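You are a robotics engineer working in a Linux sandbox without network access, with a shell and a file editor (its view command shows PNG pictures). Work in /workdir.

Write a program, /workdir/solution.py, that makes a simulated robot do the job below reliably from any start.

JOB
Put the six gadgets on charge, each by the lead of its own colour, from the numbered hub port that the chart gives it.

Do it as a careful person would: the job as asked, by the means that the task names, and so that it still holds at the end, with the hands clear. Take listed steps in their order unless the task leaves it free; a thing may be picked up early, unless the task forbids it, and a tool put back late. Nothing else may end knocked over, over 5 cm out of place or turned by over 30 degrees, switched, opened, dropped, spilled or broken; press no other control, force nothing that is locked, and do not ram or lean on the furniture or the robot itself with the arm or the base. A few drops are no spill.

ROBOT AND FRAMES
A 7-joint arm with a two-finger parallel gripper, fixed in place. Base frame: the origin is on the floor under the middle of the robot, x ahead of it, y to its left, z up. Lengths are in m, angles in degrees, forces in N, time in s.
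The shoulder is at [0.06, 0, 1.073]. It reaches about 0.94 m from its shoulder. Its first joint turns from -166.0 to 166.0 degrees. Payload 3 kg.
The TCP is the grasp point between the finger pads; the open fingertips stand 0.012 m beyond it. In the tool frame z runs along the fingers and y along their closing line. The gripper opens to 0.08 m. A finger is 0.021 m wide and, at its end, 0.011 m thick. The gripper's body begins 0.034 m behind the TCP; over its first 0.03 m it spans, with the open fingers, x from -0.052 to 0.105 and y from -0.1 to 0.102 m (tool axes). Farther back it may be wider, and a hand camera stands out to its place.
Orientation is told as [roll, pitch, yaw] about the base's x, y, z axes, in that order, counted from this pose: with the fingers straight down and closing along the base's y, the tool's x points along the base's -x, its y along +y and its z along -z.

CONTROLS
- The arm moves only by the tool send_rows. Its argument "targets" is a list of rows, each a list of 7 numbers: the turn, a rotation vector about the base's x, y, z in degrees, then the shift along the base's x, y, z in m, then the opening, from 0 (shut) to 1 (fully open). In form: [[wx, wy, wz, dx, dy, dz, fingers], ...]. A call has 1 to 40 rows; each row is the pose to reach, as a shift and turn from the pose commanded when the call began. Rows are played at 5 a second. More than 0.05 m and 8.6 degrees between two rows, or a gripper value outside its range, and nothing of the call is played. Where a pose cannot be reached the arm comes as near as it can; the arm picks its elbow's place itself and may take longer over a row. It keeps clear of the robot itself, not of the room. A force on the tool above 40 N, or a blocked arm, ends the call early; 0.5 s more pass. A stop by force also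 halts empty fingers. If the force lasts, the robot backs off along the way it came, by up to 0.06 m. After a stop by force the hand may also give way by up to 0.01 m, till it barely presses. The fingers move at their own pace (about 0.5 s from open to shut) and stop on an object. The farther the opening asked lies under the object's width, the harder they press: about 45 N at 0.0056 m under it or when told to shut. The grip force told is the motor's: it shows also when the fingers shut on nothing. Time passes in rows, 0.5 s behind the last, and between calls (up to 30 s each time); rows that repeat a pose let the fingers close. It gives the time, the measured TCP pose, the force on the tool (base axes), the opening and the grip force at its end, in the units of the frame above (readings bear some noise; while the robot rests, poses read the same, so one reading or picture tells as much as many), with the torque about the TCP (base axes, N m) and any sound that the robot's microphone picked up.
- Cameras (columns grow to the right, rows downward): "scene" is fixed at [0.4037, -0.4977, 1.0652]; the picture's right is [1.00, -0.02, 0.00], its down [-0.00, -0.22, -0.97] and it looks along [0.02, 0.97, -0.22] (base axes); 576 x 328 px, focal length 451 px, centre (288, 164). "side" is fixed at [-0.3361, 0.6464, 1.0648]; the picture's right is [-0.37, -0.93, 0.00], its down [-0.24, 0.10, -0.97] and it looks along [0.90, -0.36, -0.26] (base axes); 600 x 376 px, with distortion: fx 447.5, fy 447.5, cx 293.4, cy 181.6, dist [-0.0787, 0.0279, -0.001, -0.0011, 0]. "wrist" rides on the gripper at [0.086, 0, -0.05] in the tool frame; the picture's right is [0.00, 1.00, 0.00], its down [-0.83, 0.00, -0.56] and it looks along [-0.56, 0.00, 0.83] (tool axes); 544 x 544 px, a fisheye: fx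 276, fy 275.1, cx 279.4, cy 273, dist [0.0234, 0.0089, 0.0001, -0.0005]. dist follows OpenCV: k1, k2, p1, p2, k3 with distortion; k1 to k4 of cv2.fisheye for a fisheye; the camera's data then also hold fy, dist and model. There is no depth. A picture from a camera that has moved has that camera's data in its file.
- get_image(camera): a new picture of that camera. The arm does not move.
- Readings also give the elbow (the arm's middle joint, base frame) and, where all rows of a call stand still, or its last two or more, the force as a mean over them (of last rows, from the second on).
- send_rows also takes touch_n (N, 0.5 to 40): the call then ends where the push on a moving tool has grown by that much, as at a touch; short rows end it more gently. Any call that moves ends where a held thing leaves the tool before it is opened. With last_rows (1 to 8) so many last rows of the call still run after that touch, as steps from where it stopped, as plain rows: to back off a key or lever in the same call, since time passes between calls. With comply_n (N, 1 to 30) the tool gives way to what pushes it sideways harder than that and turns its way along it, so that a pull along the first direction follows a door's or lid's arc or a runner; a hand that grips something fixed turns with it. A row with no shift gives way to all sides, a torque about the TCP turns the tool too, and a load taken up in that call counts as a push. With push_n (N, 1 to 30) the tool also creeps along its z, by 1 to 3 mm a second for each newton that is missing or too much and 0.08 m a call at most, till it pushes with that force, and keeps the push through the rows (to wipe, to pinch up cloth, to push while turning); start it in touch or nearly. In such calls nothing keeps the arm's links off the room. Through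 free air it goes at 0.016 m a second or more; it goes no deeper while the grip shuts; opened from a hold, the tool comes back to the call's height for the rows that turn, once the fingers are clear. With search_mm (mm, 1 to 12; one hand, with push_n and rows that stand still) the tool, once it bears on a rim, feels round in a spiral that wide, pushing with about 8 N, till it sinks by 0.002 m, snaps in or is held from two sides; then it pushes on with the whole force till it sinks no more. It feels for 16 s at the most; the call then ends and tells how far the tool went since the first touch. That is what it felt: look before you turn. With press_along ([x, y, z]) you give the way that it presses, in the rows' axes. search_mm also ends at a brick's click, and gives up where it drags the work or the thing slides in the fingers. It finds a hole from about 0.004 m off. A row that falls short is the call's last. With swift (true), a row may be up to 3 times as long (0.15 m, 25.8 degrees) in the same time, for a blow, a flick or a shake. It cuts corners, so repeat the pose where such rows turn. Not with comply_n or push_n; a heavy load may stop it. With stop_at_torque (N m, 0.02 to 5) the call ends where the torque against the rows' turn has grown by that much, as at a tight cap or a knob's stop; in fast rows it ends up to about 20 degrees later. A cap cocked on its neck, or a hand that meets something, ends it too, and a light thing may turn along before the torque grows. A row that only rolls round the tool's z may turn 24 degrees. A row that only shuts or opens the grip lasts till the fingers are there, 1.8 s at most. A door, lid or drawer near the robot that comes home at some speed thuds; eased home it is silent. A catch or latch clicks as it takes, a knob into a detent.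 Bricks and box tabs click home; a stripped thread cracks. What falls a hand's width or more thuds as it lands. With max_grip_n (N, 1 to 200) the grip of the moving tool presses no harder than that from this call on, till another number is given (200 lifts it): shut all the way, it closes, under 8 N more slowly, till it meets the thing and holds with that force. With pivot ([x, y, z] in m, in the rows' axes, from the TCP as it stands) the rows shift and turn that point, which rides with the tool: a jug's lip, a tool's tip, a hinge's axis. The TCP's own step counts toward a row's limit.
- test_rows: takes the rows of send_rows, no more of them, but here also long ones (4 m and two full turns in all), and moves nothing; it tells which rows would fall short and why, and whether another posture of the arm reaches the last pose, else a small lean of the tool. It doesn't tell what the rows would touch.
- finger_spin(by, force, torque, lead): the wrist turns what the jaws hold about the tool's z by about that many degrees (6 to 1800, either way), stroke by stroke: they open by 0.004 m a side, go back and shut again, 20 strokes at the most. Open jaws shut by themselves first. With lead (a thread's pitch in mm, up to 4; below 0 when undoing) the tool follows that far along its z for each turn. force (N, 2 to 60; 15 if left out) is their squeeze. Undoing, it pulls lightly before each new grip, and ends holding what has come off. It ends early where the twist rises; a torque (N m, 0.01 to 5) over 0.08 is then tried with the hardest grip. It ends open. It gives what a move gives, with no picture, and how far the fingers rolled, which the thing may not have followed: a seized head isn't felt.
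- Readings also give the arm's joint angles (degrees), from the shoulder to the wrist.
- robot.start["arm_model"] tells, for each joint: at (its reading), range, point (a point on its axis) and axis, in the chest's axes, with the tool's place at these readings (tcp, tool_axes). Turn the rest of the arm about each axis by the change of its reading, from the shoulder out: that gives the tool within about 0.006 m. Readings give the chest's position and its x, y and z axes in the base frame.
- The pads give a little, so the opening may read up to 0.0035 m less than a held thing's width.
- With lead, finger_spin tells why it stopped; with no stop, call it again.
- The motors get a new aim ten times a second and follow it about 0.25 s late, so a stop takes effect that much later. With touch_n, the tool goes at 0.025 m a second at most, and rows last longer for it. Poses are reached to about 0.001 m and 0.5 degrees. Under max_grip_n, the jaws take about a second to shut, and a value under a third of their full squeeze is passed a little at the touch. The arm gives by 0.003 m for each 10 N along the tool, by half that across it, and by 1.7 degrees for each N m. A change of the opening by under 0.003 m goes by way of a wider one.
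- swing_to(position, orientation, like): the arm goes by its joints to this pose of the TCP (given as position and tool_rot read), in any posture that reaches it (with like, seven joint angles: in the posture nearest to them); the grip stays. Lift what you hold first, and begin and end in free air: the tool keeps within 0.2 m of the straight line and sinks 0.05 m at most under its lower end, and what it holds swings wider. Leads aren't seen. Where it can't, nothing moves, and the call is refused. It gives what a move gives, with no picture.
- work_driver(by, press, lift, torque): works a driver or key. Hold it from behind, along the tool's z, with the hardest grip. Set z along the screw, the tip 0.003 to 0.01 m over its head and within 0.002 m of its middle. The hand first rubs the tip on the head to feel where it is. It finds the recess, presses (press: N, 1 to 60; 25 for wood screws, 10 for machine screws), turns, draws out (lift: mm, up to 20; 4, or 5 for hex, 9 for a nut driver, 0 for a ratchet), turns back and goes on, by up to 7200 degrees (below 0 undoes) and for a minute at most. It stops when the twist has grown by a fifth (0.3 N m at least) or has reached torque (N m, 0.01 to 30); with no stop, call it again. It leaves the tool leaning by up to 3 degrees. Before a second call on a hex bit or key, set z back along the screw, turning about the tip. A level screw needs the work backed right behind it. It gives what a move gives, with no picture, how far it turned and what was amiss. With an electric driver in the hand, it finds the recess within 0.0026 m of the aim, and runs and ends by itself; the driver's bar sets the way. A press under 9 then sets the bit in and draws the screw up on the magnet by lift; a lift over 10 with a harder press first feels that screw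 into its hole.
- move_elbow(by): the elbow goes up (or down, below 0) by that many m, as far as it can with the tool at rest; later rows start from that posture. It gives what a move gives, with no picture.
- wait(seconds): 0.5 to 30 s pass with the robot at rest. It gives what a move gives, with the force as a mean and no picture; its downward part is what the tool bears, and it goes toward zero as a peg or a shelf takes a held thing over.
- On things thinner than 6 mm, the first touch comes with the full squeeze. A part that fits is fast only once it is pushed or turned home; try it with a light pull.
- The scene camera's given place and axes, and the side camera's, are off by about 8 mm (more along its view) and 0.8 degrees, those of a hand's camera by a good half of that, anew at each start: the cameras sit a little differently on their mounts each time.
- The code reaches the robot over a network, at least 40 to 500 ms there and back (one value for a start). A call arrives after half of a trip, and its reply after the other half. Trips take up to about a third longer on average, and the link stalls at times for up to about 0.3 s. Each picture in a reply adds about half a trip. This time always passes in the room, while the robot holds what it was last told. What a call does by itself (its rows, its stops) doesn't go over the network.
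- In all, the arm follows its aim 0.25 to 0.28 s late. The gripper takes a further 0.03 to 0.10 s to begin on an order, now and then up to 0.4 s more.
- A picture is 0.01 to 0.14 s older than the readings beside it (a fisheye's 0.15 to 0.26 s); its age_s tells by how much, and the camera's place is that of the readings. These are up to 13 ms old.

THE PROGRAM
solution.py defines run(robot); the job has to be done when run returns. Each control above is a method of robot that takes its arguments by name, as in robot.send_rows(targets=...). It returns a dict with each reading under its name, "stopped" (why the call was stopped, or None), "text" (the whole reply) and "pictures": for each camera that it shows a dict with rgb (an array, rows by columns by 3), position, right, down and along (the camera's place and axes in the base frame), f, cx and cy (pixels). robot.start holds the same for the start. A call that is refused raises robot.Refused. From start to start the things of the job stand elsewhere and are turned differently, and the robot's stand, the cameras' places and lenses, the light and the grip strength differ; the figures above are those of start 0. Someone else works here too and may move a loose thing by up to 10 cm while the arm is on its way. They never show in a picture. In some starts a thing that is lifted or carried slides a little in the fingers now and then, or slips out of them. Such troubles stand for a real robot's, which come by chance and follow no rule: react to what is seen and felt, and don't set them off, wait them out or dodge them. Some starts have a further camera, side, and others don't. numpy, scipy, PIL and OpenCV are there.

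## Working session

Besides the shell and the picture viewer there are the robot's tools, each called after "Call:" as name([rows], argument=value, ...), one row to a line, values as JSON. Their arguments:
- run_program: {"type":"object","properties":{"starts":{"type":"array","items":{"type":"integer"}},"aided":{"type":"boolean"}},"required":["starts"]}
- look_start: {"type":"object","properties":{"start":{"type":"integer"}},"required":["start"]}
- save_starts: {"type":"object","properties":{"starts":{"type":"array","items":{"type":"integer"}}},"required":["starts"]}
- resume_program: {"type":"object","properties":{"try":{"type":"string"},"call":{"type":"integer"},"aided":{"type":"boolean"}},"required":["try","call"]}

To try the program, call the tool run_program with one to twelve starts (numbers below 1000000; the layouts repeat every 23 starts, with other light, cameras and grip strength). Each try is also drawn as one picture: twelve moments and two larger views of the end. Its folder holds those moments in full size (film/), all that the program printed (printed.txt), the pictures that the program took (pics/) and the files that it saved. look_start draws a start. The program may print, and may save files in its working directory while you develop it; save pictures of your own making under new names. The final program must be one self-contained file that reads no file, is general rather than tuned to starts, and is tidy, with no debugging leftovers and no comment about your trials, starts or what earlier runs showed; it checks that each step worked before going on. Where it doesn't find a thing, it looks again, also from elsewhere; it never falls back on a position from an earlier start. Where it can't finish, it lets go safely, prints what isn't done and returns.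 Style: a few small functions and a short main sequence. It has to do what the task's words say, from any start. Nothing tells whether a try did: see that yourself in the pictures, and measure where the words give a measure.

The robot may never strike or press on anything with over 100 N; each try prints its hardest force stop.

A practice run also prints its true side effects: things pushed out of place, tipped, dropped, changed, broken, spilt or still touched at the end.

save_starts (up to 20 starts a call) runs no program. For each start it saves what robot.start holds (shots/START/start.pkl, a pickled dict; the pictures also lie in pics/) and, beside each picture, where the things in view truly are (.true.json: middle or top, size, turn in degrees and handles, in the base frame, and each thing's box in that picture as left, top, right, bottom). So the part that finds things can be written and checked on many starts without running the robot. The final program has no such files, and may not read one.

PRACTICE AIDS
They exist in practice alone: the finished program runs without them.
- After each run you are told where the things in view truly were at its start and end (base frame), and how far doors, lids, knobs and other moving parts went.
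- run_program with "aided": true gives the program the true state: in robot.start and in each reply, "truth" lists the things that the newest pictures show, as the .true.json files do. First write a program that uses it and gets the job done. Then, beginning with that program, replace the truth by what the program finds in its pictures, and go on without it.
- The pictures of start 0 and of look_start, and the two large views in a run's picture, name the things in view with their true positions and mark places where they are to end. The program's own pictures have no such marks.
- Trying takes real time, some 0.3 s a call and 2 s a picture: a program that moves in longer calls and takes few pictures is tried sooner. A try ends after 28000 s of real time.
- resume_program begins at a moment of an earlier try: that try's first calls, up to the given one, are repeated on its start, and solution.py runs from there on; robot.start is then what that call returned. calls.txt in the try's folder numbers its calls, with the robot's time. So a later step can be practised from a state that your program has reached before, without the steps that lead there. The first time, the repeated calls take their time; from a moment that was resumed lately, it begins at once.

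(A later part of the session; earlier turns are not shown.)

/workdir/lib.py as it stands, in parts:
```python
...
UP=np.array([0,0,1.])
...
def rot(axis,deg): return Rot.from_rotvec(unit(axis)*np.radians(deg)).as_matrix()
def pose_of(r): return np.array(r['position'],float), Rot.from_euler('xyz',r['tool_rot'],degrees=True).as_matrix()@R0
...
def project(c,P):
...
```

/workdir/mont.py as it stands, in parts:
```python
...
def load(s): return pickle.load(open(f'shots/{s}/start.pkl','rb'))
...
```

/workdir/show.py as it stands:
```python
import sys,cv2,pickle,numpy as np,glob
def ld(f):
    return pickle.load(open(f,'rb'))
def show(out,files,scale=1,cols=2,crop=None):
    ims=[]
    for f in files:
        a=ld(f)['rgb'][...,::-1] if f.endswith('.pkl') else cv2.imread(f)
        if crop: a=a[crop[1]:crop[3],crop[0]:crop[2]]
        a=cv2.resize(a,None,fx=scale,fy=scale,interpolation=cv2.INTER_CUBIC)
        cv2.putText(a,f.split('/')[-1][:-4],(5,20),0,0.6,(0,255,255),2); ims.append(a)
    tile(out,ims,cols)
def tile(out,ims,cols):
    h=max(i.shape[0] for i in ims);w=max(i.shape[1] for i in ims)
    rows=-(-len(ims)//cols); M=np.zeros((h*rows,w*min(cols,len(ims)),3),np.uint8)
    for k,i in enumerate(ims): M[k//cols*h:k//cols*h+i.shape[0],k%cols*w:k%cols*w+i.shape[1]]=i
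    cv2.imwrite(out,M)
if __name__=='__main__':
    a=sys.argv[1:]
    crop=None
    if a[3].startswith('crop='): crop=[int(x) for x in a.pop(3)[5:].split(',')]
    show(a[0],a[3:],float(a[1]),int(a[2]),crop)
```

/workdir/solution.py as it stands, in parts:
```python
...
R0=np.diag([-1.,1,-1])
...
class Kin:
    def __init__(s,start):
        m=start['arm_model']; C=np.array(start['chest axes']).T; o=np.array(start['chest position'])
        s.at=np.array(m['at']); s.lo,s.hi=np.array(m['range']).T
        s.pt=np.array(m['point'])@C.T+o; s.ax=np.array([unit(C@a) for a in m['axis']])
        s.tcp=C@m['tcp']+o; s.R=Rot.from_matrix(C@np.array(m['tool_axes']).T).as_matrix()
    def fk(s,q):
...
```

View /workdir/v/a.png

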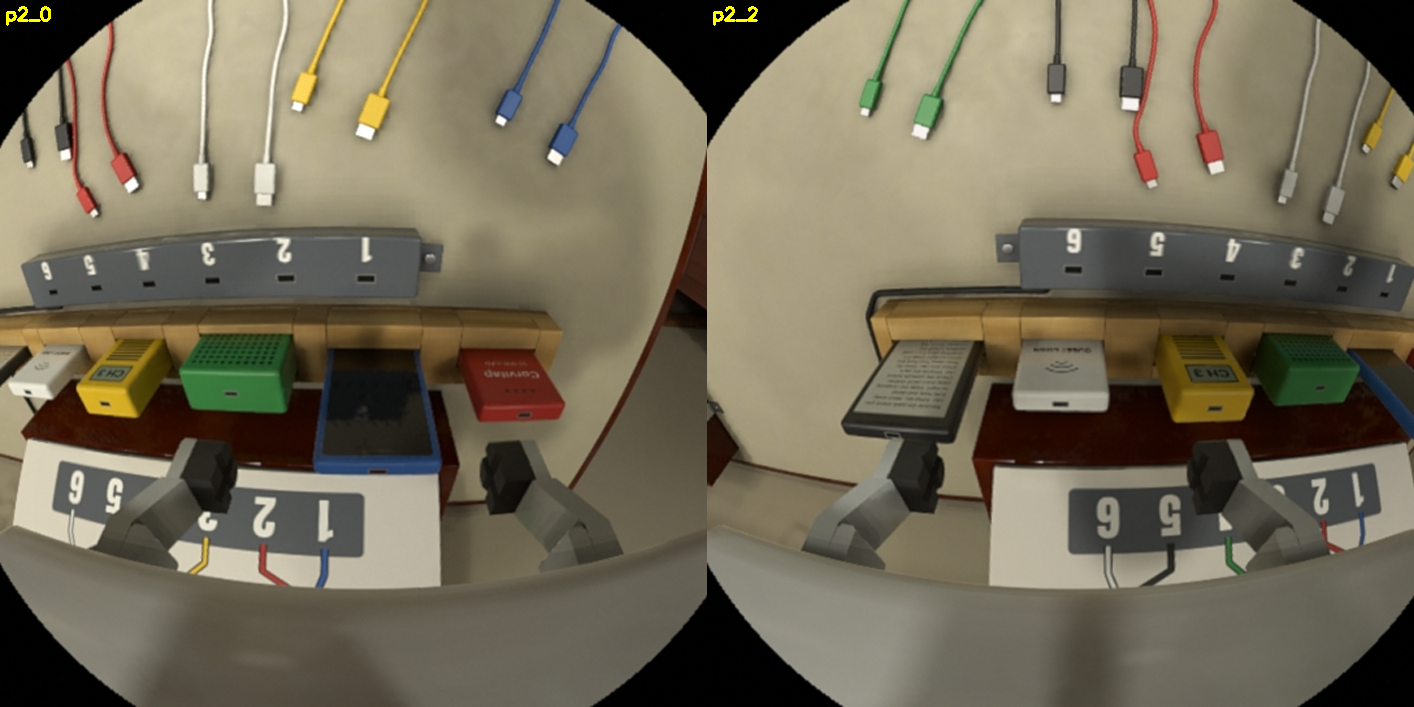

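```bash
cd /workdir; python3 - <<'E'
import pickle,glob,numpy as np
from lib import *
for f in sorted(glob.glob('runs/003_start0/p*.pkl'))+sorted(glob.glob('runs/008_start[12]/sv*.pkl'))+sorted(glob.glob('runs/004_start0/a*.pkl')):
    c=pickle.load(open(f,'rb')); p,R=pose_of(c['last'])
    print(f[5:],np.round(R.T@(c['position']-p)*1000,1),np.round(R.T@c['along'],4),np.round(R.T@c['right'],4),c['last']['position'],c['last']['tool_rot'])
print(c.keys(), c['last'].keys(), c['read'].keys()); print(c['last']['text']); print(c['position'],c['along'])
for s in (0,1,2):
    st=pickle.load(open(f'shots/{s}/start.pkl','rb')); p,R=pose_of(st); c=st['pictures']['wrist']
    print(np.round(R.T@(c['position']-p)*1000,1),np.round(R.T@c['along'],4))
E
```

```text
003_start0/p0.pkl [ 86.3  -1.  -50.8] [-5.612e-01 -3.000e-04  8.277e-01] [5.e-04 1.e+00 5.e-04] [0.4496, 0.3487, 1.0401] [0.1, 0.0, 45.8]
003_start0/p1.pkl [ 86.   -0.5 -51.1] [-0.5611 -0.0014  0.8276] [-0.      0.9999  0.0015] [0.5195, 0.4201, 0.9595] [-0.1, 25.1, 45.7]
003_start0/p2_0.pkl [ 86.   -0.3 -50.7] [-0.5612 -0.0014  0.8276] [-3.0e-04  1.0e+00  1.5e-03] [0.4102, 0.5253, 0.9596] [0.0, 0.1, 46.0]
003_start0/p2_1.pkl [ 86.   -0.6 -50.7] [-5.609e-01 -5.000e-04  8.279e-01] [0.0011 1.     0.0014] [0.5202, 0.4202, 0.9627] [0.0, 0.1, 45.9]
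003_start0/p2_2.pkl [ 85.6  -0.7 -50.5] [-0.5609 -0.0012  0.8279] [-2.0e-04  1.0e+00  1.3e-03] [0.6271, 0.318, 0.9596] [0.0, 0.1, 46.0]
003_start0/p3.pkl [ 86.2  -0.6 -50.8] [-0.561  -0.0014  0.8278] [-3.0e-04  1.0e+00  1.4e-03] [0.4931, 0.3924, 0.8007] [0.0, 0.1, 46.0]
003_start0/p4.pkl [ 86.1  -0.8 -51. ] [-0.561  -0.0011  0.8278] [-2.0e-04  1.0e+00  1.1e-03] [0.4515, 0.3488, 0.8003] [0.0, 0.1, 46.0]
003_start0/p6.pkl [ 86.7  -0.3 -51. ] [-5.611e-01  7.000e-04  8.277e-01] [ 4.e-04  1.e+00 -6.e-04] [0.3995, -0.15, 1.02] [0.0, 0.2, 90.1]
008_start1/sv0.pkl [ 86.2  -0.6 -51. ] [-5.618e-01 -6.000e-04  8.273e-01] [-4.e-04  1.e+00  2.e-04] [0.3797, 0.1161, 1.1496] [0.1, 0.1, 20.1]
008_start1/sv1.pkl [ 85.9  -0.4 -50.6] [-5.623e-01 -4.000e-04  8.269e-01] [3.e-04 1.e+00 6.e-04] [0.3203, -0.2187, 1.1499] [0.1, 0.2, -40.1]
008_start2/sv0.pkl [ 85.9  -0.4 -50.8] [-0.5616  0.0014  0.8275] [-2.0e-04  1.0e+00 -1.8e-03] [0.3793, 0.1163, 1.1501] [-0.3, -0.2, 20.0]
008_start2/sv1.pkl [ 85.3   0.3 -50.7] [-5.613e-01  3.000e-04  8.277e-01] [1.5e-03 1.0e+00 5.0e-04] [0.3201, -0.219, 1.1505] [0.1, -0.3, -40.0]
004_start0/a0.pkl [ 86.4   0.8 -50.7] [-5.644e-01  5.000e-04  8.255e-01] [ 4.e-04  1.e+00 -3.e-04] [0.4878, 0.322, 0.7958] [0.0, 44.9, -112.9]
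004_start0/a1.pkl [ 86.5   0.7 -50.4] [-5.644e-01  1.000e-04  8.256e-01] [5.e-04 1.e+00 0.e+00] [0.4878, 0.3219, 0.7559] [0.0, 44.9, -112.9]
004_start0/a1s.pkl [-339.7  241.5 -775.1] [ 0.4838 -0.3622  0.7968] [0.2632 0.9284 0.2623] [0.4878, 0.3219, 0.7559] [0.0, 44.9, -112.9]
004_start0/a2.pkl [ 86.4   0.6 -50.6] [-5.643e-01  5.000e-04  8.256e-01] [ 7.e-04  1.e+00 -2.e-04] [0.4877, 0.3219, 0.7569] [0.0, 44.9, -112.9]
004_start0/a3.pkl [ 86.1   0.9 -50.7] [-5.643e-01  7.000e-04  8.257e-01] [ 4.e-04  1.e+00 -5.e-04] [0.4888, 0.3228, 0.8369] [0.0, 44.9, -112.9]
004_start0/a3d.pkl [ 144.7 -885.8 -177.6] [-0.1692  0.9654  0.1983] [-0.7082  0.0209 -0.7057] [0.4888, 0.3228, 0.8369] [0.0, 44.9, -112.9]
004_start0/a3s.pkl [-397.7  240.9 -718.6] [ 0.4838 -0.3622  0.7968] [0.2632 0.9284 0.2623] [0.4888, 0.3228, 0.8369] [0.0, 44.9, -112.9]
dict_keys(['position', 'right', 'down', 'along', 'f', 'cx', 'cy', 'age_s', 'rgb', 'read', 'last']) dict_keys(['stopped', 'text', 'time', 'position', 'tool_rot', 'ft_force', 'mean force', 'torque', 'grip_width', 'finger_force', 'joint angles', 'elbow', "joints allow a turn about the tool's z of", 'chest position', 'chest axes', 'truth']) dict_keys(['stopped', 'text', 'taken', 'truth'])
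time: 20.3
position: [0.4888, 0.3228, 0.8369]
tool_rot: [0.0, 44.9, -112.9]
ft_force: [0.5, -0.3, -0.3]
mean force: [-0.08, -0.05, 0.3]
torque: [0.02, -0.01, 0.0]
grip_width: 0.0146
finger_force: 45.1
joint angles: [42.7, 20.1, -6.6, 133.7, 121.5, 26.9, 34.5]
elbow: [0.2045, 0.118, 1.3423]
joints allow a turn about the tool's z of: [90.0, -250.0]
chest position: [-0.0001, 0.0001, 1.0731]
chest axes: [[1.0, 0.0, 0.0], [0.0, 1.0, 0.0], [0.0, 0.0, 1.0]]
[ 0.4037 -0.4977  1.0652] [ 0.0185  0.9747 -0.2229]
[ 85.7   0.  -50.8] [-0.562  -0.0015  0.8271]
[ 86.4  -0.8 -50.6] [-5.623e-01  1.000e-04  8.270e-01]
[ 85.8  -0.5 -50.8] [-0.5622  0.0016  0.8271]
```

```bash
cd /workdir; cat > t1.py <<'E'
from lib import *
from show import *
O=np.array([0.5233,0.428,0.77]); v=rot(UP,45.2)@[1,0,0]; u=np.cross(v,UP)
def rect(c,us,vs,z):
    U,V=np.meshgrid(us,vs); P=O+U[...,None]*u+V[...,None]*v; P[...,2]=z
    uv=project(c,P).astype(np.float32); return cv2.remap(c['rgb'],uv[...,0],uv[...,1],cv2.INTER_CUBIC)
c=ld('runs/003_start0/p2_1.pkl'); c1=ld('runs/008_start0/sv0.pkl')
a=rect(c,np.arange(-.3,.3,.0005),np.arange(.07,-.07,-.0005),.77)
b=rect(c1,np.arange(-.3,.3,.0005),np.arange(.07,-.07,-.0005),.77)
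for im in (a,b):
    for k in range(0,280,20): cv2.line(im,(0,k),(12,k),(255,0,0),1)
    for k in range(0,1200,20): cv2.line(im,(k,0),(k,12 if k%100 else 25),(255,0,0),1)
cv2.imwrite('v/a.png',np.vstack([a,b])[...,::-1])
E
python3 t1.py
```

```text
(no output)
```

View /workdir/v/a.png

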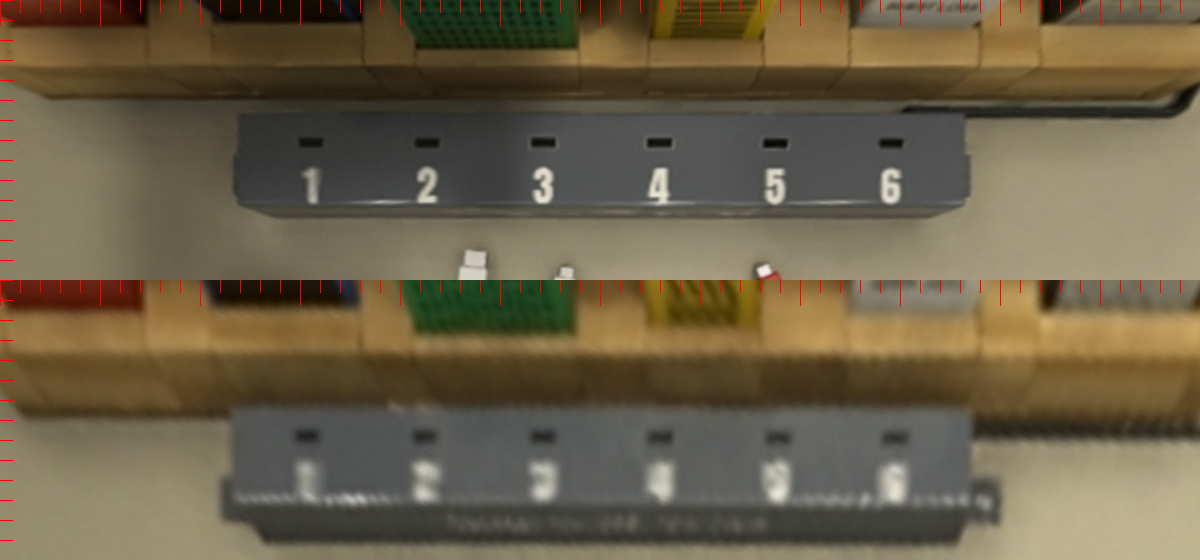

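```bash
mkdir -p /workdir/src; cd /workdir; cat > src/a_geo.py <<'E'
"""Puts six gadgets on charge: each lead goes from the hub port on the chart to its gadget."""
import cv2
import numpy as np
from scipy import ndimage
from scipy.optimize import least_squares
from scipy.spatial.transform import Rotation

UP = np.array([0.0, 0.0, 1.0])
DOWN_TOOL = np.diag([-1.0, 1.0, -1.0])
SHOULDER = np.array([0.06, 0.0, 1.073])
COLOURS = ("red", "yellow", "green", "blue", "white", "black")
HUB_HEIGHT = 0.030
PORT_PITCH = 0.060


class Trouble(Exception):
    """A step did not work."""


# ---------------------------------------------------------------- geometry

def unit(vector):
    vector = np.asarray(vector, float)
    return vector / np.linalg.norm(vector, axis=-1, keepdims=True)


def turn(axis, degrees):
    return Rotation.from_rotvec(unit(axis) * np.radians(degrees)).as_matrix()


def matrix(rotvec):
    return Rotation.from_rotvec(rotvec).as_matrix()


def rotvec(rotation):
    return Rotation.from_matrix(rotation).as_rotvec()


def heading(degrees):
    return np.array([np.cos(np.radians(degrees)), np.sin(np.radians(degrees)), 0.0])


def azimuth(vector):
    return np.degrees(np.arctan2(vector[1], vector[0]))


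def grid(origin, axes, xs, ys):
    """Points of a plane, rows along ys and columns along xs."""
    return origin + xs[None, :, None] * axes[:, 0] + ys[:, None, None] * axes[:, 1]


def span(half, step):
    count = int(round(half / step))
    return np.arange(-count, count + 1) * step


def between(start, end, count):
    """Evenly spaced poses after start, up to end."""
    spin = rotvec(end[1] @ start[1].T)
    return [(start[0] + (end[0] - start[0]) * part, matrix(spin * part) @ start[1])
            for part in np.arange(1, count + 1) / count]


def tool_pose(reading):
    rotation = Rotation.from_euler("xyz", reading["tool_rot"], degrees=True).as_matrix()
    return np.array(reading["position"], float), rotation @ DOWN_TOOL


E
cat > src/b_view.py <<'E'
# ---------------------------------------------------------------- pictures

class View:
    """A picture of the wrist camera; mount is its shared correction (shift, rotation vector)."""

    def __init__(self, picture, reading, mount):
        self.rgb = np.asarray(picture["rgb"], np.float32)
        self.place = np.array(picture["position"], float)
        self.axes = np.array([picture["right"], picture["down"], picture["along"]], float).T
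        self.focal = np.array([picture["f"], picture.get("fy", picture["f"])])
        self.centre = np.array([picture["cx"], picture["cy"]])
        self.dist = picture["dist"]
        self.tcp, self.tool = tool_pose(reading)
        self.opening = reading["grip_width"]
        self.mount = mount

    def eye(self):
        return self.place + self.axes @ self.mount[:3]

    def pixels(self, points):
        local = (points - self.eye()) @ (self.axes @ matrix(self.mount[3:]))
        radius = np.hypot(local[..., 0], local[..., 1]) + 1e-12
        angle = np.arctan2(radius, local[..., 2])
        bent = angle * np.polyval([*self.dist[3::-1], 1.0], angle ** 2)
        return self.centre + self.focal * local[..., :2] * (bent / radius)[..., None]

    def sample(self, points, image=None):
        """The picture's values (or those of an image made from it) at a 2D array of points."""
        at = self.pixels(points).astype(np.float32)
        return cv2.remap(self.rgb if image is None else image, at[..., 0], at[..., 1],
                         cv2.INTER_LINEAR, borderMode=cv2.BORDER_REPLICATE)

    def shows(self, points):
        """Which points lie in the picture and are not hidden by the hand."""
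        at = self.pixels(points) - self.centre
        seen = (np.abs(at).max(-1) < 258) & (np.linalg.norm(at, axis=-1) < 305)
        eye = (self.eye() - self.tcp) @ self.tool
        ray = (points - self.tcp) @ self.tool - eye
        for face in (0.012, -0.012):
            part = (face - eye[0]) / np.minimum(ray[..., 0], -1e-9)
            y, z = np.abs(eye[1] + part * ray[..., 1]), eye[2] + part * ray[..., 2]
            finger = (z < 0.015) & (y > self.opening / 2 - 0.003) & (y < self.opening / 2 + 0.026 - 0.6 * z)
            seen &= ~((part < 1) & (finger | (z < -0.030)))
        return seen


def tones(rgb):
    """Log brightness, redness and blueness."""
    log = np.log(rgb + 6.0)
    return np.stack([log.mean(-1), log[..., 0] - log[..., 1], log[..., 2] - log[..., 1]], -1)


def peak(score):
    """The highest point of a 2D score as fractional (row, column), and its value."""
    top = np.array(np.unravel_index(np.argmax(score), score.shape))
    at = top.astype(float)
    for axis, step in enumerate(np.eye(2, dtype=int)):
        if 0 < top[axis] < score.shape[axis] - 1:
            before, middle, after = (score[tuple(top + k * step)] for k in (-1, 0, 1))
            at[axis] += 0.5 * (before - after) / min(before - 2 * middle + after, -1e-9)
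    return at, score[tuple(top)]


E
cat > t1.py <<'E'
exec(open('src/a_geo.py').read()); exec(open('src/b_view.py').read())
from show import *
import time
def frame(yaw):
    v=heading(yaw); return np.array([np.cross(v,UP),v,UP]).T
def hub_template(step):
    u, v = np.meshgrid(span(0.24, step), span(0.09, step))
    bar = (np.abs(u) < 0.187) & (v > -0.045) & (v < 0.015)
    digit = (np.abs(u) < 0.18) & (np.abs(u % PORT_PITCH - PORT_PITCH / 2) < 0.006) & (np.abs(v + 0.022) < 0.009)
    look = np.zeros(u.shape + (2,), np.float32)
    look[v > 0.02] = (-0.6, -0.6)
    look[bar] = (-0.8, 0.6)
    look[digit] = (0.3, 0.3)
    return cv2.GaussianBlur(look, (0, 0), 0.003 / step)
def find_hub(view,top=0.77,step=0.004):
    template=hub_template(step); t=tones(view.rgb); image=np.dstack([t[...,0],t[...,2]-t[...,1]])
    centre=np.append(view.tcp[:2],top); offsets=span(0.72,step); best=[]
    for yaw in azimuth(view.tcp-SHOULDER)+np.arange(-100,101,3):
        axes=frame(yaw); points=grid(centre,axes,offsets,offsets)
        flat=view.sample(points,image)
        score=cv2.matchTemplate(flat,template,cv2.TM_CCOEFF_NORMED)
        at,value=peak(score); v,u=(at+(np.array(template.shape[:2])-1)/2)*step+offsets[0]
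        best.append((value,centre+axes@[u,v,0],yaw))
    return sorted(best,key=lambda b:-b[0])
for f in sorted(glob.glob('runs/008_start*/sv*.pkl')):
    c=ld(f); V=View(c,c['last'],np.zeros(6)); t=time.time(); b=find_hub(V)
    o=[x for x in b if np.linalg.norm(x[1]-b[0][1])>.07][0]
    print(f[9:],round(b[0][0],2),b[0][1].round(3),round(b[0][2]),'| other',round(o[0],2),round(time.time()-t,1))
E
python3 t1.py
```

```text
start0/sv0.pkl 0.69 [-0.084  0.128  0.77 ] 106 | other 0.67 2.3
start0/sv1.pkl 0.69 [ 0.521 -0.147  0.77 ] 46 | other 0.55 2.2
start1/sv0.pkl 0.67 [0.509 0.423 0.77 ] 46 | other 0.65 2.2
start1/sv1.pkl 0.71 [ 0.518 -0.141  0.77 ] 46 | other 0.57 2.2
start10/sv0.pkl 0.69 [0.655 0.361 0.77 ] 46 | other 0.62 2.2
start10/sv1.pkl 0.6 [ 0.561 -0.168  0.77 ] 46 | other 0.58 2.2
start13/sv0.pkl 0.69 [0.52  0.426 0.77 ] 46 | other 0.66 2.2
start13/sv1.pkl 0.69 [ 0.534 -0.157  0.77 ] 46 | other 0.56 2.2
start16/sv0.pkl 0.68 [0.585 0.421 0.77 ] 46 | other 0.63 2.3
start16/sv1.pkl 0.62 [ 0.481 -0.098  0.77 ] 46 | other 0.61 2.2
start2/sv0.pkl 0.67 [0.552 0.385 0.77 ] 46 | other 0.65 2.2
start2/sv1.pkl 0.72 [ 0.505 -0.132  0.77 ] 46 | other 0.57 2.1
start20/sv0.pkl 0.8 [-0.106  0.125  0.77 ] 106 | other 0.67 2.2
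start20/sv1.pkl 0.7 [ 0.502 -0.135  0.77 ] 46 | other 0.56 2.4
start21/sv0.pkl 0.68 [0.612 0.452 0.77 ] 46 | other 0.66 2.2
start21/sv1.pkl 0.61 [ 0.473 -0.06   0.77 ] 46 | other 0.61 2.2
start22/sv0.pkl 0.77 [-0.076  0.13   0.77 ] 106 | other 0.65 2.2
start22/sv1.pkl 0.66 [ 0.659 -0.173  0.77 ] 1 | other 0.54 2.4
start3/sv0.pkl 0.69 [0.613 0.384 0.77 ] 46 | other 0.63 2.5
start3/sv1.pkl 0.61 [ 0.416 -0.027  0.77 ] 43 | other 0.58 2.3
start5/sv0.pkl 0.72 [-0.106  0.121  0.77 ] 106 | other 0.67 2.3
start5/sv1.pkl 0.61 [ 0.492 -0.112  0.77 ] 46 | other 0.61 2.4
start6/sv0.pkl 0.67 [0.545 0.523 0.77 ] 46 | other 0.56 2.3
start6/sv1.pkl 0.65 [-0.101  0.021  0.77 ] -128 | other 0.62 2.5
```

```bash
cd /workdir; cat > src/c_station.py <<'E'
# ---------------------------------------------------------------- hub, gadgets and chart

def facing(away):
    """Axes of the work: to the right, away from the robot, up."""
    away = unit([away[0], away[1], 0.0])
    return np.array([np.cross(away, UP), away, UP]).T


def digit_rows(flat, step, shortest, longest):
    """Rows of six light marks on a dark ground: (clearness, first, last) in pixels, best first."""
    size = int(longest / 11 / step) | 1
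    marks = cv2.morphologyEx(flat, cv2.MORPH_TOPHAT, np.ones((size, size), np.uint8))
    marks = cv2.GaussianBlur(marks, (0, 0), size / 8)
    spots = np.argwhere((marks == ndimage.maximum_filter(marks, size)) & (marks > 0.15))
    first, last = (spots[k] for k in np.triu_indices(len(spots), 1))
    length = np.linalg.norm(last - first, axis=1) * step
    first, last = (end[(length > shortest) & (length < longest)] for end in (first, last))
    line = first[:, None] + (last - first)[:, None] * np.linspace(0, 1, 11)[:, None]
    values = ndimage.map_coordinates(marks, line.transpose(2, 0, 1), order=1)
    clearness = values[:, ::2].min(1) - values[:, 1::2].max(1)
    return [(clearness[k], first[k], last[k]) for k in np.argsort(-clearness) if clearness[k] > 0.08]


def spot_hub(view, top=0.77, step=0.002):
    """The middle of the port row and the axes of the work, from the hub's numbers; or None."""
    points = grid(np.append(view.tcp[:2], top), np.eye(3), span(0.7, step), span(0.7, step))
    tone = tones(view.rgb)
    flat = np.where(view.shows(points), view.sample(points, tone)[..., 0], 6).astype(np.float32)
    for _, first, last in digit_rows(flat, step, 4.5 * PORT_PITCH, 5.5 * PORT_PITCH):
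        first, last = points[tuple(first)], points[tuple(last)]
        middle, away = (first + last) / 2, np.cross(UP, last - first)
        axes = facing(away * np.sign(away @ (middle - SHOULDER)))
        front, behind = np.median(view.sample(grid(middle, axes, span(0.16, 0.01), np.array([-0.06, 0.07])), tone), 1)
        if (behind - front) @ [0, 1, -1] > 0.2:
            return middle + 0.022 * axes[:, 1], axes
    return None


E
cat > dev.py <<'E'
import glob,pickle,time,sys
for _f in sorted(glob.glob('src/[a-y]_*.py')): exec(compile(open(_f).read(),_f,'exec'))
from show import ld,tile
np.set_printoptions(suppress=True,linewidth=200,precision=4)
def V(f,mount=None):
    c=ld(f); v=View(c,c['last'],np.zeros(6) if mount is None else mount); v.truth=c['read'].get('truth'); return v
E
cat > t1.py <<'E'
from dev import *
for f in sorted(glob.glob('runs/008_start*/sv*.pkl')):
    v=V(f); t=time.time(); b=spot_hub(v)
    top=.77;step=.002;points = grid(np.append(v.tcp[:2], top), np.eye(3), span(0.7, step), span(0.7, step))
    flat = np.where(v.shows(points), v.sample(points, tones(v.rgb))[..., 0], 6).astype(np.float32)
    print(f[9:],b and (b[0].round(3),round(azimuth(b[1][:,1]),1)),round(time.time()-t,1),[(round(float(x[0]),2),points[tuple((x[1]+x[2])//2)][:2].round(2)) for x in digit_rows(flat,step,.27,.33)][:3])
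E
python3 t1.py
```

```text
start0/sv0.pkl (array([0.514, 0.418, 0.77 ]), np.float64(45.0)) 0.5 [(0.43, array([0.5, 0.4])), (0.4, array([0.52, 0.43])), (0.14, array([0.54, 0.37]))]
start0/sv1.pkl None 0.5 []
start1/sv0.pkl (array([0.511, 0.427, 0.77 ]), np.float64(45.3)) 0.5 [(0.46, array([0.5 , 0.41])), (0.42, array([0.52, 0.44])), (0.11, array([0.54, 0.38]))]
start1/sv1.pkl None 0.5 []
start10/sv0.pkl (array([0.661, 0.364, 0.77 ]), np.float64(45.0)) 0.5 [(0.41, array([0.64, 0.35])), (0.29, array([0.67, 0.37])), (0.11, array([0.69, 0.31]))]
start10/sv1.pkl None 0.5 []
start13/sv0.pkl (array([0.523, 0.429, 0.77 ]), np.float64(45.3)) 0.5 [(0.38, array([0.51, 0.41])), (0.36, array([0.54, 0.44])), (0.27, array([0.55, 0.38]))]
start13/sv1.pkl None 0.5 []
start16/sv0.pkl (array([0.59 , 0.425, 0.77 ]), np.float64(45.0)) 0.5 [(0.47, array([0.57, 0.41])), (0.24, array([0.6 , 0.43])), (0.12, array([0.86, 0.42]))]
start16/sv1.pkl None 0.6 []
start2/sv0.pkl (array([0.557, 0.389, 0.77 ]), np.float64(45.8)) 0.6 [(0.48, array([0.54, 0.37])), (0.25, array([0.57, 0.39])), (0.19, array([0.59, 0.34]))]
start2/sv1.pkl None 0.5 []
start20/sv0.pkl (array([0.623, 0.317, 0.77 ]), np.float64(45.3)) 0.5 [(0.43, array([0.61, 0.3 ])), (0.32, array([0.63, 0.32])), (0.17, array([0.59, 0.36]))]
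start20/sv1.pkl None 0.5 []
start21/sv0.pkl (array([0.619, 0.457, 0.77 ]), np.float64(45.8)) 0.5 [(0.49, array([0.6 , 0.44])), (0.29, array([0.65, 0.41])), (0.24, array([0.63, 0.46]))]
start21/sv1.pkl None 0.5 []
start22/sv0.pkl (array([ 0.678, -0.162,  0.77 ]), np.float64(0.4)) 0.5 [(0.43, array([ 0.66, -0.16])), (0.38, array([ 0.69, -0.16]))]
start22/sv1.pkl (array([ 0.668, -0.175,  0.77 ]), np.float64(-0.0)) 0.5 [(0.4, array([ 0.65, -0.17])), (0.36, array([ 0.68, -0.17]))]
start3/sv0.pkl (array([0.619, 0.387, 0.77 ]), np.float64(44.4)) 0.5 [(0.42, array([0.6 , 0.37])), (0.23, array([0.63, 0.39])), (0.17, array([0.65, 0.34]))]
start3/sv1.pkl None 0.5 []
start5/sv0.pkl (array([0.665, 0.353, 0.77 ]), np.float64(44.7)) 0.5 [(0.45, array([0.65, 0.34])), (0.36, array([0.68, 0.36])), (0.16, array([0.62, 0.5 ]))]
start5/sv1.pkl None 0.5 []
start6/sv0.pkl (array([0.552, 0.529, 0.77 ]), np.float64(44.7)) 0.6 [(0.43, array([0.54, 0.51])), (0.33, array([0.58, 0.48])), (0.31, array([0.56, 0.54]))]
start6/sv1.pkl None 0.5 []
```

```bash
cd /workdir; cat > src/d_arm.py <<'E'
# ---------------------------------------------------------------- the arm

class Joints:
    """The arm's kinematics and a planner for postures that keep off the joint limits."""

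    def __init__(self, start):
        model, chest = start["arm_model"], np.array(start["chest axes"]).T
        self.zero = np.array(model["at"])
        self.low, self.high = np.array(model["range"]).T
        self.points = np.array(model["point"]) @ chest.T + start["chest position"]
        self.axes = unit(np.array(model["axis"]) @ chest.T)
        self.tcp = chest @ model["tcp"] + start["chest position"]
        self.tool = matrix(rotvec(chest @ np.array(model["tool_axes"]).T))

    def forward(self, angles):
        """Tool place, tool axes, Jacobian per degree and the joints' places."""
        spins = matrix(self.axes * np.radians(angles - self.zero)[:, None])
        total, shift, points, axes = np.eye(3), np.zeros(3), np.zeros((7, 3)), np.zeros((7, 3))
        for k in range(7):
            points[k], axes[k] = total @ self.points[k] + shift, total @ self.axes[k]
            total = total @ spins[k]
            shift = points[k] - total @ self.points[k]
        place = total @ self.tcp + shift
        return place, total @ self.tool, np.radians(np.hstack([np.cross(axes, place - points), axes]).T), points

    def misfit(self, angles, pose, weight, any_roll):
        """Residuals of one posture (pose error and strain) with their Jacobian."""
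        place, tool, jacobian, _ = self.forward(angles)
        error = np.append(place - pose[0], rotvec(tool @ pose[1].T))
        if any_roll:
            error[3:] = np.cross(pose[1][:, 2], tool[:, 2])
            jacobian[3:] -= np.outer(tool[:, 2], tool[:, 2] @ jacobian[3:])
        weights = weight * np.repeat([100.0, 12.0], 3)
        below, above = 4 * np.exp((self.low - angles) / 12), 4 * np.exp((angles - self.high) / 12)
        return (np.concatenate([error * weights, below + above, [angles[2] / 80]]),
                np.vstack([jacobian * weights[:, None], np.diag(above - below) / 12, np.eye(7)[2] / 80]))

    def relax(self, poses, path, start=None, any_roll=False):
        """Improves a path of postures through the poses; the last pose is met exactly."""
        path, count = np.array(path, float), len(poses)
        steps = (np.eye(7 * count) - np.eye(7 * count, k=-7)) / 40 * (start is not None)
        for _ in range(30):
            moves = steps @ (path - (0 if start is None else start)).ravel()
            cost, slope, curve = moves @ moves, steps.T @ moves, steps.T @ steps + 2e-4 * np.eye(7 * count)
            for k, pose in enumerate(poses):
                last, block = k == count - 1, slice(7 * k, 7 * k + 7)
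                error, jacobian = self.misfit(path[k], pose, 20 if last else 1, any_roll and not last)
                cost += error @ error
                slope[block] += jacobian.T @ error
                curve[block, block] += jacobian.T @ jacobian
            change = -np.linalg.solve(curve, slope).reshape(count, 7)
            if np.abs(change).max() < 0.2:
                break
            path = np.clip(path + change * min(1, 20 / np.abs(change).max()), self.low, self.high)
        return cost, path

    def postures(self, pose):
        """Distinct postures that reach the pose, as (strain, angles), easiest first."""
        found = []
        for forearm in (0, -120, 120):
            seed = np.array([azimuth(pose[0] - SHOULDER), 20, 0, 120, forearm, 30, -45.0])
            tool = self.forward(seed)[1]
            roll = np.degrees(np.arctan2(tool[:, 1] @ pose[1][:, 0], tool[:, 0] @ pose[1][:, 0]))
            roll *= np.sign(self.axes[6] @ self.tool[:, 2])
            for wrist in {np.clip(roll + k, -150, 150) for k in (-360, 0, 360) if abs(roll + k) < 240}:
                cost, path = self.relax([pose], [seed + wrist * np.eye(7)[6]])
                if cost < 12 and all(np.abs(path[0] - other).max() > 25 for _, other in found):
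                    found.append((cost, path[0]))
        return sorted(found, key=lambda entry: entry[0])

    def plan(self, start, poses, any_roll):
        """The easiest path of postures from start through the poses, with its cost."""
        parts = np.arange(1, len(poses) + 1)[:, None] / len(poses)
        paths = [self.relax(poses, start + (goal - start) * parts, start, any_roll)
                 for _, goal in self.postures(poses[-1])]
        if not paths:
            raise Trouble("a pose is out of reach")
        return min(paths, key=lambda entry: entry[0])

    def shortcuts(self, start, path, slack):
        """Drops the postures that a straight swing of the joints passes closely anyway."""
        def close(first, second, passed):
            return all(np.linalg.norm(self.marks(first + (second - first) * (k + 1) / (len(passed) + 1))
                                      - self.marks(posture), axis=1).max() < slack for k, posture in enumerate(passed))
        kept = []
        while len(path):
            far = max(k for k in range(len(path)) if close(start, path[k], path[:k]))
            start, path = path[far], path[far + 1:]
            kept.append(start)
        return kept

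    def marks(self, angles):
        place, tool, _, _ = self.forward(angles)
        return np.array([place, place - 0.15 * tool[:, 2]])


class Arm:
    """The robot's controls in terms of tool poses."""

    def __init__(self, robot):
        self.robot, self.joints = robot, Joints(robot.start)
        self.grip, self.mount = 1.0, np.zeros(6)
        self.note(robot.start)

    def note(self, reading):
        self.reading = reading
        self.place, self.tool = tool_pose(reading)
        self.angles = np.array(reading["joint angles"])
        return reading

    def rows(self, poses, **options):
        rows = [[*np.degrees(rotvec(tool @ self.tool.T)), *(place - self.place), self.grip] for place, tool in poses]
        return self.note(self.robot.send_rows(targets=np.array(rows).tolist(), **options))

    def line(self, place, tool=None, step=0.04, **options):
        """Goes straight to a pose. Only with touch_n may the move end early."""
        goal = (np.asarray(place), self.tool if tool is None else tool)
        count = max(np.linalg.norm(goal[0] - self.place) / step, np.linalg.norm(rotvec(goal[1] @ self.tool.T)) / 0.14)
        poses = between((self.place, self.tool), goal, int(count) + 1)
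        for first in range(0, len(poses), 40):
            if self.rows(poses[first:first + 40], **options)["stopped"]:
                break
        if not (options.get("touch_n") and self.reading["stopped"]):
            self.confirm(goal)
        return self.reading

    def confirm(self, goal):
        if self.reading["stopped"]:
            raise Trouble(f"the arm was stopped ({self.reading['stopped']})")
        if np.linalg.norm(goal[0] - self.place) > 0.008 or np.linalg.norm(rotvec(goal[1] @ self.tool.T)) > 0.06:
            raise Trouble("the arm fell short")

    def swing(self, angles, goal=None):
        place, tool = goal or self.joints.forward(angles)[:2]
        angles_xyz = Rotation.from_matrix(tool @ DOWN_TOOL.T).as_euler("xyz", degrees=True)
        self.note(self.robot.swing_to(position=place.tolist(), orientation=angles_xyz.tolist(), like=angles.tolist()))
        self.confirm((place, tool))

    def follow(self, poses, any_roll=False, slack=0.025):
        """Passes near the poses and ends at the last, in postures that keep off the joint limits."""
        _, path = self.joints.plan(self.angles, poses, any_roll)
        *hops, last = self.joints.shortcuts(self.angles, path, slack)
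        for angles in hops:
            self.swing(angles)
        self.swing(last, poses[-1])

    def travel(self, place, tool):
        """Goes through free air with an empty hand, turning the wrist whichever way is easier."""
        tilt = np.cross(tool[:, 2], self.tool[:, 2])
        angle = np.arctan2(np.linalg.norm(tilt), tool[:, 2] @ self.tool[:, 2])
        unrolled = matrix(tilt * angle / max(np.linalg.norm(tilt), 1e-9)) @ tool
        self.follow(between((self.place, unrolled), (place, tool), 6), any_roll=True)

    def fingers(self, grip, **options):
        self.grip = grip
        return self.rows([(self.place, self.tool)], **options)

    def look(self):
        time.sleep(0.25)
        return View(self.robot.get_image(camera="wrist")["pictures"]["wrist"], self.reading, self.mount)


def leaning(pointing, lean, side=1):
    """Tool axes with the fingers tilted by lean towards a level direction; side 1 puts the camera on that side."""
    sin, cos = np.sin(np.radians(lean)), np.cos(np.radians(lean))
    x, z = side * (cos * pointing + sin * UP), sin * pointing - cos * UP
    return np.array([x, np.cross(z, x), z]).T


E
sed -i 's/^import cv2$/import time\n\nimport cv2/' src/a_geo.py
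cat > devtools.py <<'E'
import pickle as _pk
np.set_printoptions(suppress=True,linewidth=200,precision=4)
class Spy:
    """wraps the robot: keeps every picture with its reading"""
    def __init__(s,robot):
        s._r=robot; s.start=robot.start; s.Refused=robot.Refused; s.last=robot.start; s.n=0; s.calls=0; s.tag=''; s.truth=robot.start.get('truth')
    def __getattr__(s,name):
        f=getattr(s._r,name)
        def call(**kw):
            r=f(**kw); s.calls+=1
            if r.get('truth'): s.truth=r['truth']
            if name=='get_image':
                c=dict(r['pictures'][kw['camera']]); c['read']={k:v for k,v in r.items() if k!='pictures'}
                c['last']={k:v for k,v in s.last.items() if k not in('pictures','arm_model')}; c['call']=s.calls
                _pk.dump(c,open(f'{s.n:03d}{s.tag}.pkl','wb')); s.n+=1; s.tag=''
            elif 'position' in r: s.last=r
            return r
        return call
def snap(arm,tag,cam='wrist'):
    arm.robot.tag='_'+tag
    return arm.look() if cam=='wrist' else arm.robot.get_image(camera=cam)
def show(arm,tag=''):
    r=arm.reading; print(tag,'#',arm.robot.calls,'t',r['time'],r['position'],r['tool_rot'],'F',r['ft_force'],'w',r['grip_width'],'q',np.round(r['joint angles']),r['stopped'] or '')
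E
cat > mk.sh <<'E'
#!/bin/bash
cat src/[a-y]_*.py devtools.py $1 > solution.py
E
chmod +x mk.sh
cat > exp.py <<'E'
def run(robot):
    arm=Arm(Spy(robot))
    arm.travel(np.array([.06,0,1.15])+.34*heading(20),leaning(heading(20),0,-1))
    O,A=spot_hub(snap(arm,'sv')); O=O-[0,0,.03]; v=A[:,1]
    for pos,d,lean,side in [((0,-.10,.27),1,0,-1),((-.15,-.06,.2),1,0,-1),((.15,-.06,.2),1,0,-1),((0,-.08,.16),-1,25,1),((.2,-.02,.21),1,40,1),((0,-.02,.21),1,40,1),((-.2,-.02,.21),1,40,1),((-.17,-.2,.15),1,40,1),((.17,-.2,.15),1,40,1)]:
        arm.travel(O+A@pos,leaning(d*v,lean,side)); snap(arm,'c'); show(arm)
E
./mk.sh exp.py
cat > t1.py <<'E'
from dev import *
for s in (0,21,22,6):
    st=ld(f'shots/{s}/start.pkl'); J=Joints(st); q=np.array(st['joint angles'])
    O,A=spot_hub(V(f'runs/008_start{s}/sv0.pkl')); O=O-[0,0,.03]; v=A[:,1]
    for pos,d,lean,side in [((0,-.10,.27),1,0,-1),((-.15,-.06,.2),1,0,-1),((.15,-.06,.2),1,0,-1),((0,-.08,.16),-1,25,1),((.2,-.02,.21),1,40,1),((0,-.02,.21),1,40,1),((-.2,-.02,.21),1,40,1),((-.17,-.2,.15),1,40,1),((.17,-.2,.15),1,40,1)]:
        place,tool=O+A@pos,leaning(d*v,lean,side); p0,R0=J.forward(q)[:2]
        tilt = np.cross(tool[:, 2], R0[:, 2]); angle = np.arctan2(np.linalg.norm(tilt), tool[:, 2] @ R0[:, 2])
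        unrolled = matrix(tilt * angle / max(np.linalg.norm(tilt), 1e-9)) @ tool
        t=time.time()
        try: c,path=J.plan(q,between((p0,unrolled),(place,tool),6),True)
        except Trouble: print(s,pos,'out of reach'); continue
        print(s,pos,round(c,1),path[-1].round(),len(J.shortcuts(q,path,.025)),round(time.time()-t,2)); q=path[-1]
E
python3 t1.py
```

```text
0 (0, -0.1, 0.27) 1.1 [ 36.  -1.   6. 129.   0.  52.  -3.] 2 0.09
0 (-0.15, -0.06, 0.2) 0.1 [ 55.  13.   3. 122.  -1.  45.  13.] 1 0.09
0 (0.15, -0.06, 0.2) 0.2 [ 30.  15.  -3. 119.   1.  46. -18.] 1 0.07
0 (0, -0.08, 0.16) 0.2 [ 42.  25.   1. 108.  -1.  72.  -2.] 1 0.06
0 (0.2, -0.02, 0.21) 2.9 [ 33.  18.  -5. 122.  82.  12.  87.] 2 0.28
0 (0, -0.02, 0.21) 0.7 [ 56.  16.  -3. 123. 106.  -4.  80.] 1 0.22
0 (-0.2, -0.02, 0.21) 3.5 [ 83.  26. -11. 107. 130. -18.  73.] 1 0.22
0 (-0.17, -0.2, 0.15) 12.0 [155.  32. -73. 144. 150.   5.  78.] 2 0.35
0 (0.17, -0.2, 0.15) 13.9 [ 68.   4. -45. 148. 119.  19.  45.] 2 0.32
21 (0, -0.1, 0.27) 0.8 [ 40.  16.  -2. 107.   1.  57.  -8.] 1 0.05
21 (-0.15, -0.06, 0.2) 0.1 [ 51.  27.   0. 100.  -0.  52.   6.] 1 0.04
21 (0.15, -0.06, 0.2) 0.2 [ 28.  34.  -1.  90.   1.  56. -20.] 1 0.04
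21 (0, -0.08, 0.16) 0.2 [39. 43. -0. 77. -3. 85. -6.] 1 0.03
21 (0.2, -0.02, 0.21) 3.9 [ 46.  36. -25.  98.  74.  25. 101.] 2 0.07
21 (0, -0.02, 0.21) 9.7 [  11.   30.   23.  114.  -52.   -1. -147.] 3 0.17
21 (-0.2, -0.02, 0.21) 0.8 [  43.   28.    7.  110.  -66.    6. -113.] 1 0.07
21 (-0.17, -0.2, 0.15) 1.7 [  29.   14.   21.  133. -136.    9.  -44.] 1 0.1
21 (0.17, -0.2, 0.15) 5.3 [ -33.   35.   40.  118. -129.   -9.  -99.] 2 0.24
22 (0, -0.1, 0.27) 2.1 [ -6.   3. -12. 124.   1.  53. -18.] 2 0.04
22 (-0.15, -0.06, 0.2) 0.1 [ -1.  11.  -0. 125.   0.  44.  -2.] 1 0.05
22 (0.15, -0.06, 0.2) 0.2 [-27.  24.  -2. 106.   1.  50. -30.] 1 0.04
22 (0, -0.08, 0.16) 0.1 [-15.  28.  -0. 103.  -7.  74. -12.] 1 0.03
22 (0.2, -0.02, 0.21) 2.5 [-26.  26.  -5. 109.  68.  23.  90.] 2 0.08
22 (0, -0.02, 0.21) 0.5 [-10.  16.   1. 124.  87.   6.  86.] 1 0.09
22 (-0.2, -0.02, 0.21) 1.0 [ 22.  18.  -8. 121. 112.  -8.  80.] 1 0.18
22 (-0.17, -0.2, 0.15) 8.0 [103.  29. -88. 155. 140.  20.  68.] 2 0.25
22 (0.17, -0.2, 0.15) 7.6 [ -8.  14. -32. 137.  96.  30.  55.] 3 0.25
6 (0, -0.1, 0.27) 0.4 [ 46.  16.   2. 106.  -1.  57.   3.] 1 0.05
6 (-0.15, -0.06, 0.2) 0.1 [59. 32.  1. 93. -1. 55. 16.] 1 0.05
6 (0.15, -0.06, 0.2) 0.2 [ 36.  29.  -2.  97.   1.  54. -11.] 1 0.07
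6 (0, -0.08, 0.16) 0.2 [47. 43.  0. 77.  1. 85.  2.] 1 0.05
6 (0.2, -0.02, 0.21) 4.9 [ 62.  34. -31. 105.  80.  19. 104.] 2 0.12
6 (0, -0.02, 0.21) 9.0 [  35.   28.    6.  113.  -55.   -0. -130.] 3 0.09
6 (-0.2, -0.02, 0.21) 0.3 [  57.   31.    3.  103.  -60.   12. -110.] 1 0.07
6 (-0.17, -0.2, 0.15) 0.8 [  58.   16.    4.  130. -113.   13.  -54.] 1 0.14
6 (0.17, -0.2, 0.15) 4.4 [ -36.   33.   54.  128. -136.    3.  -83.] 2 0.2
```

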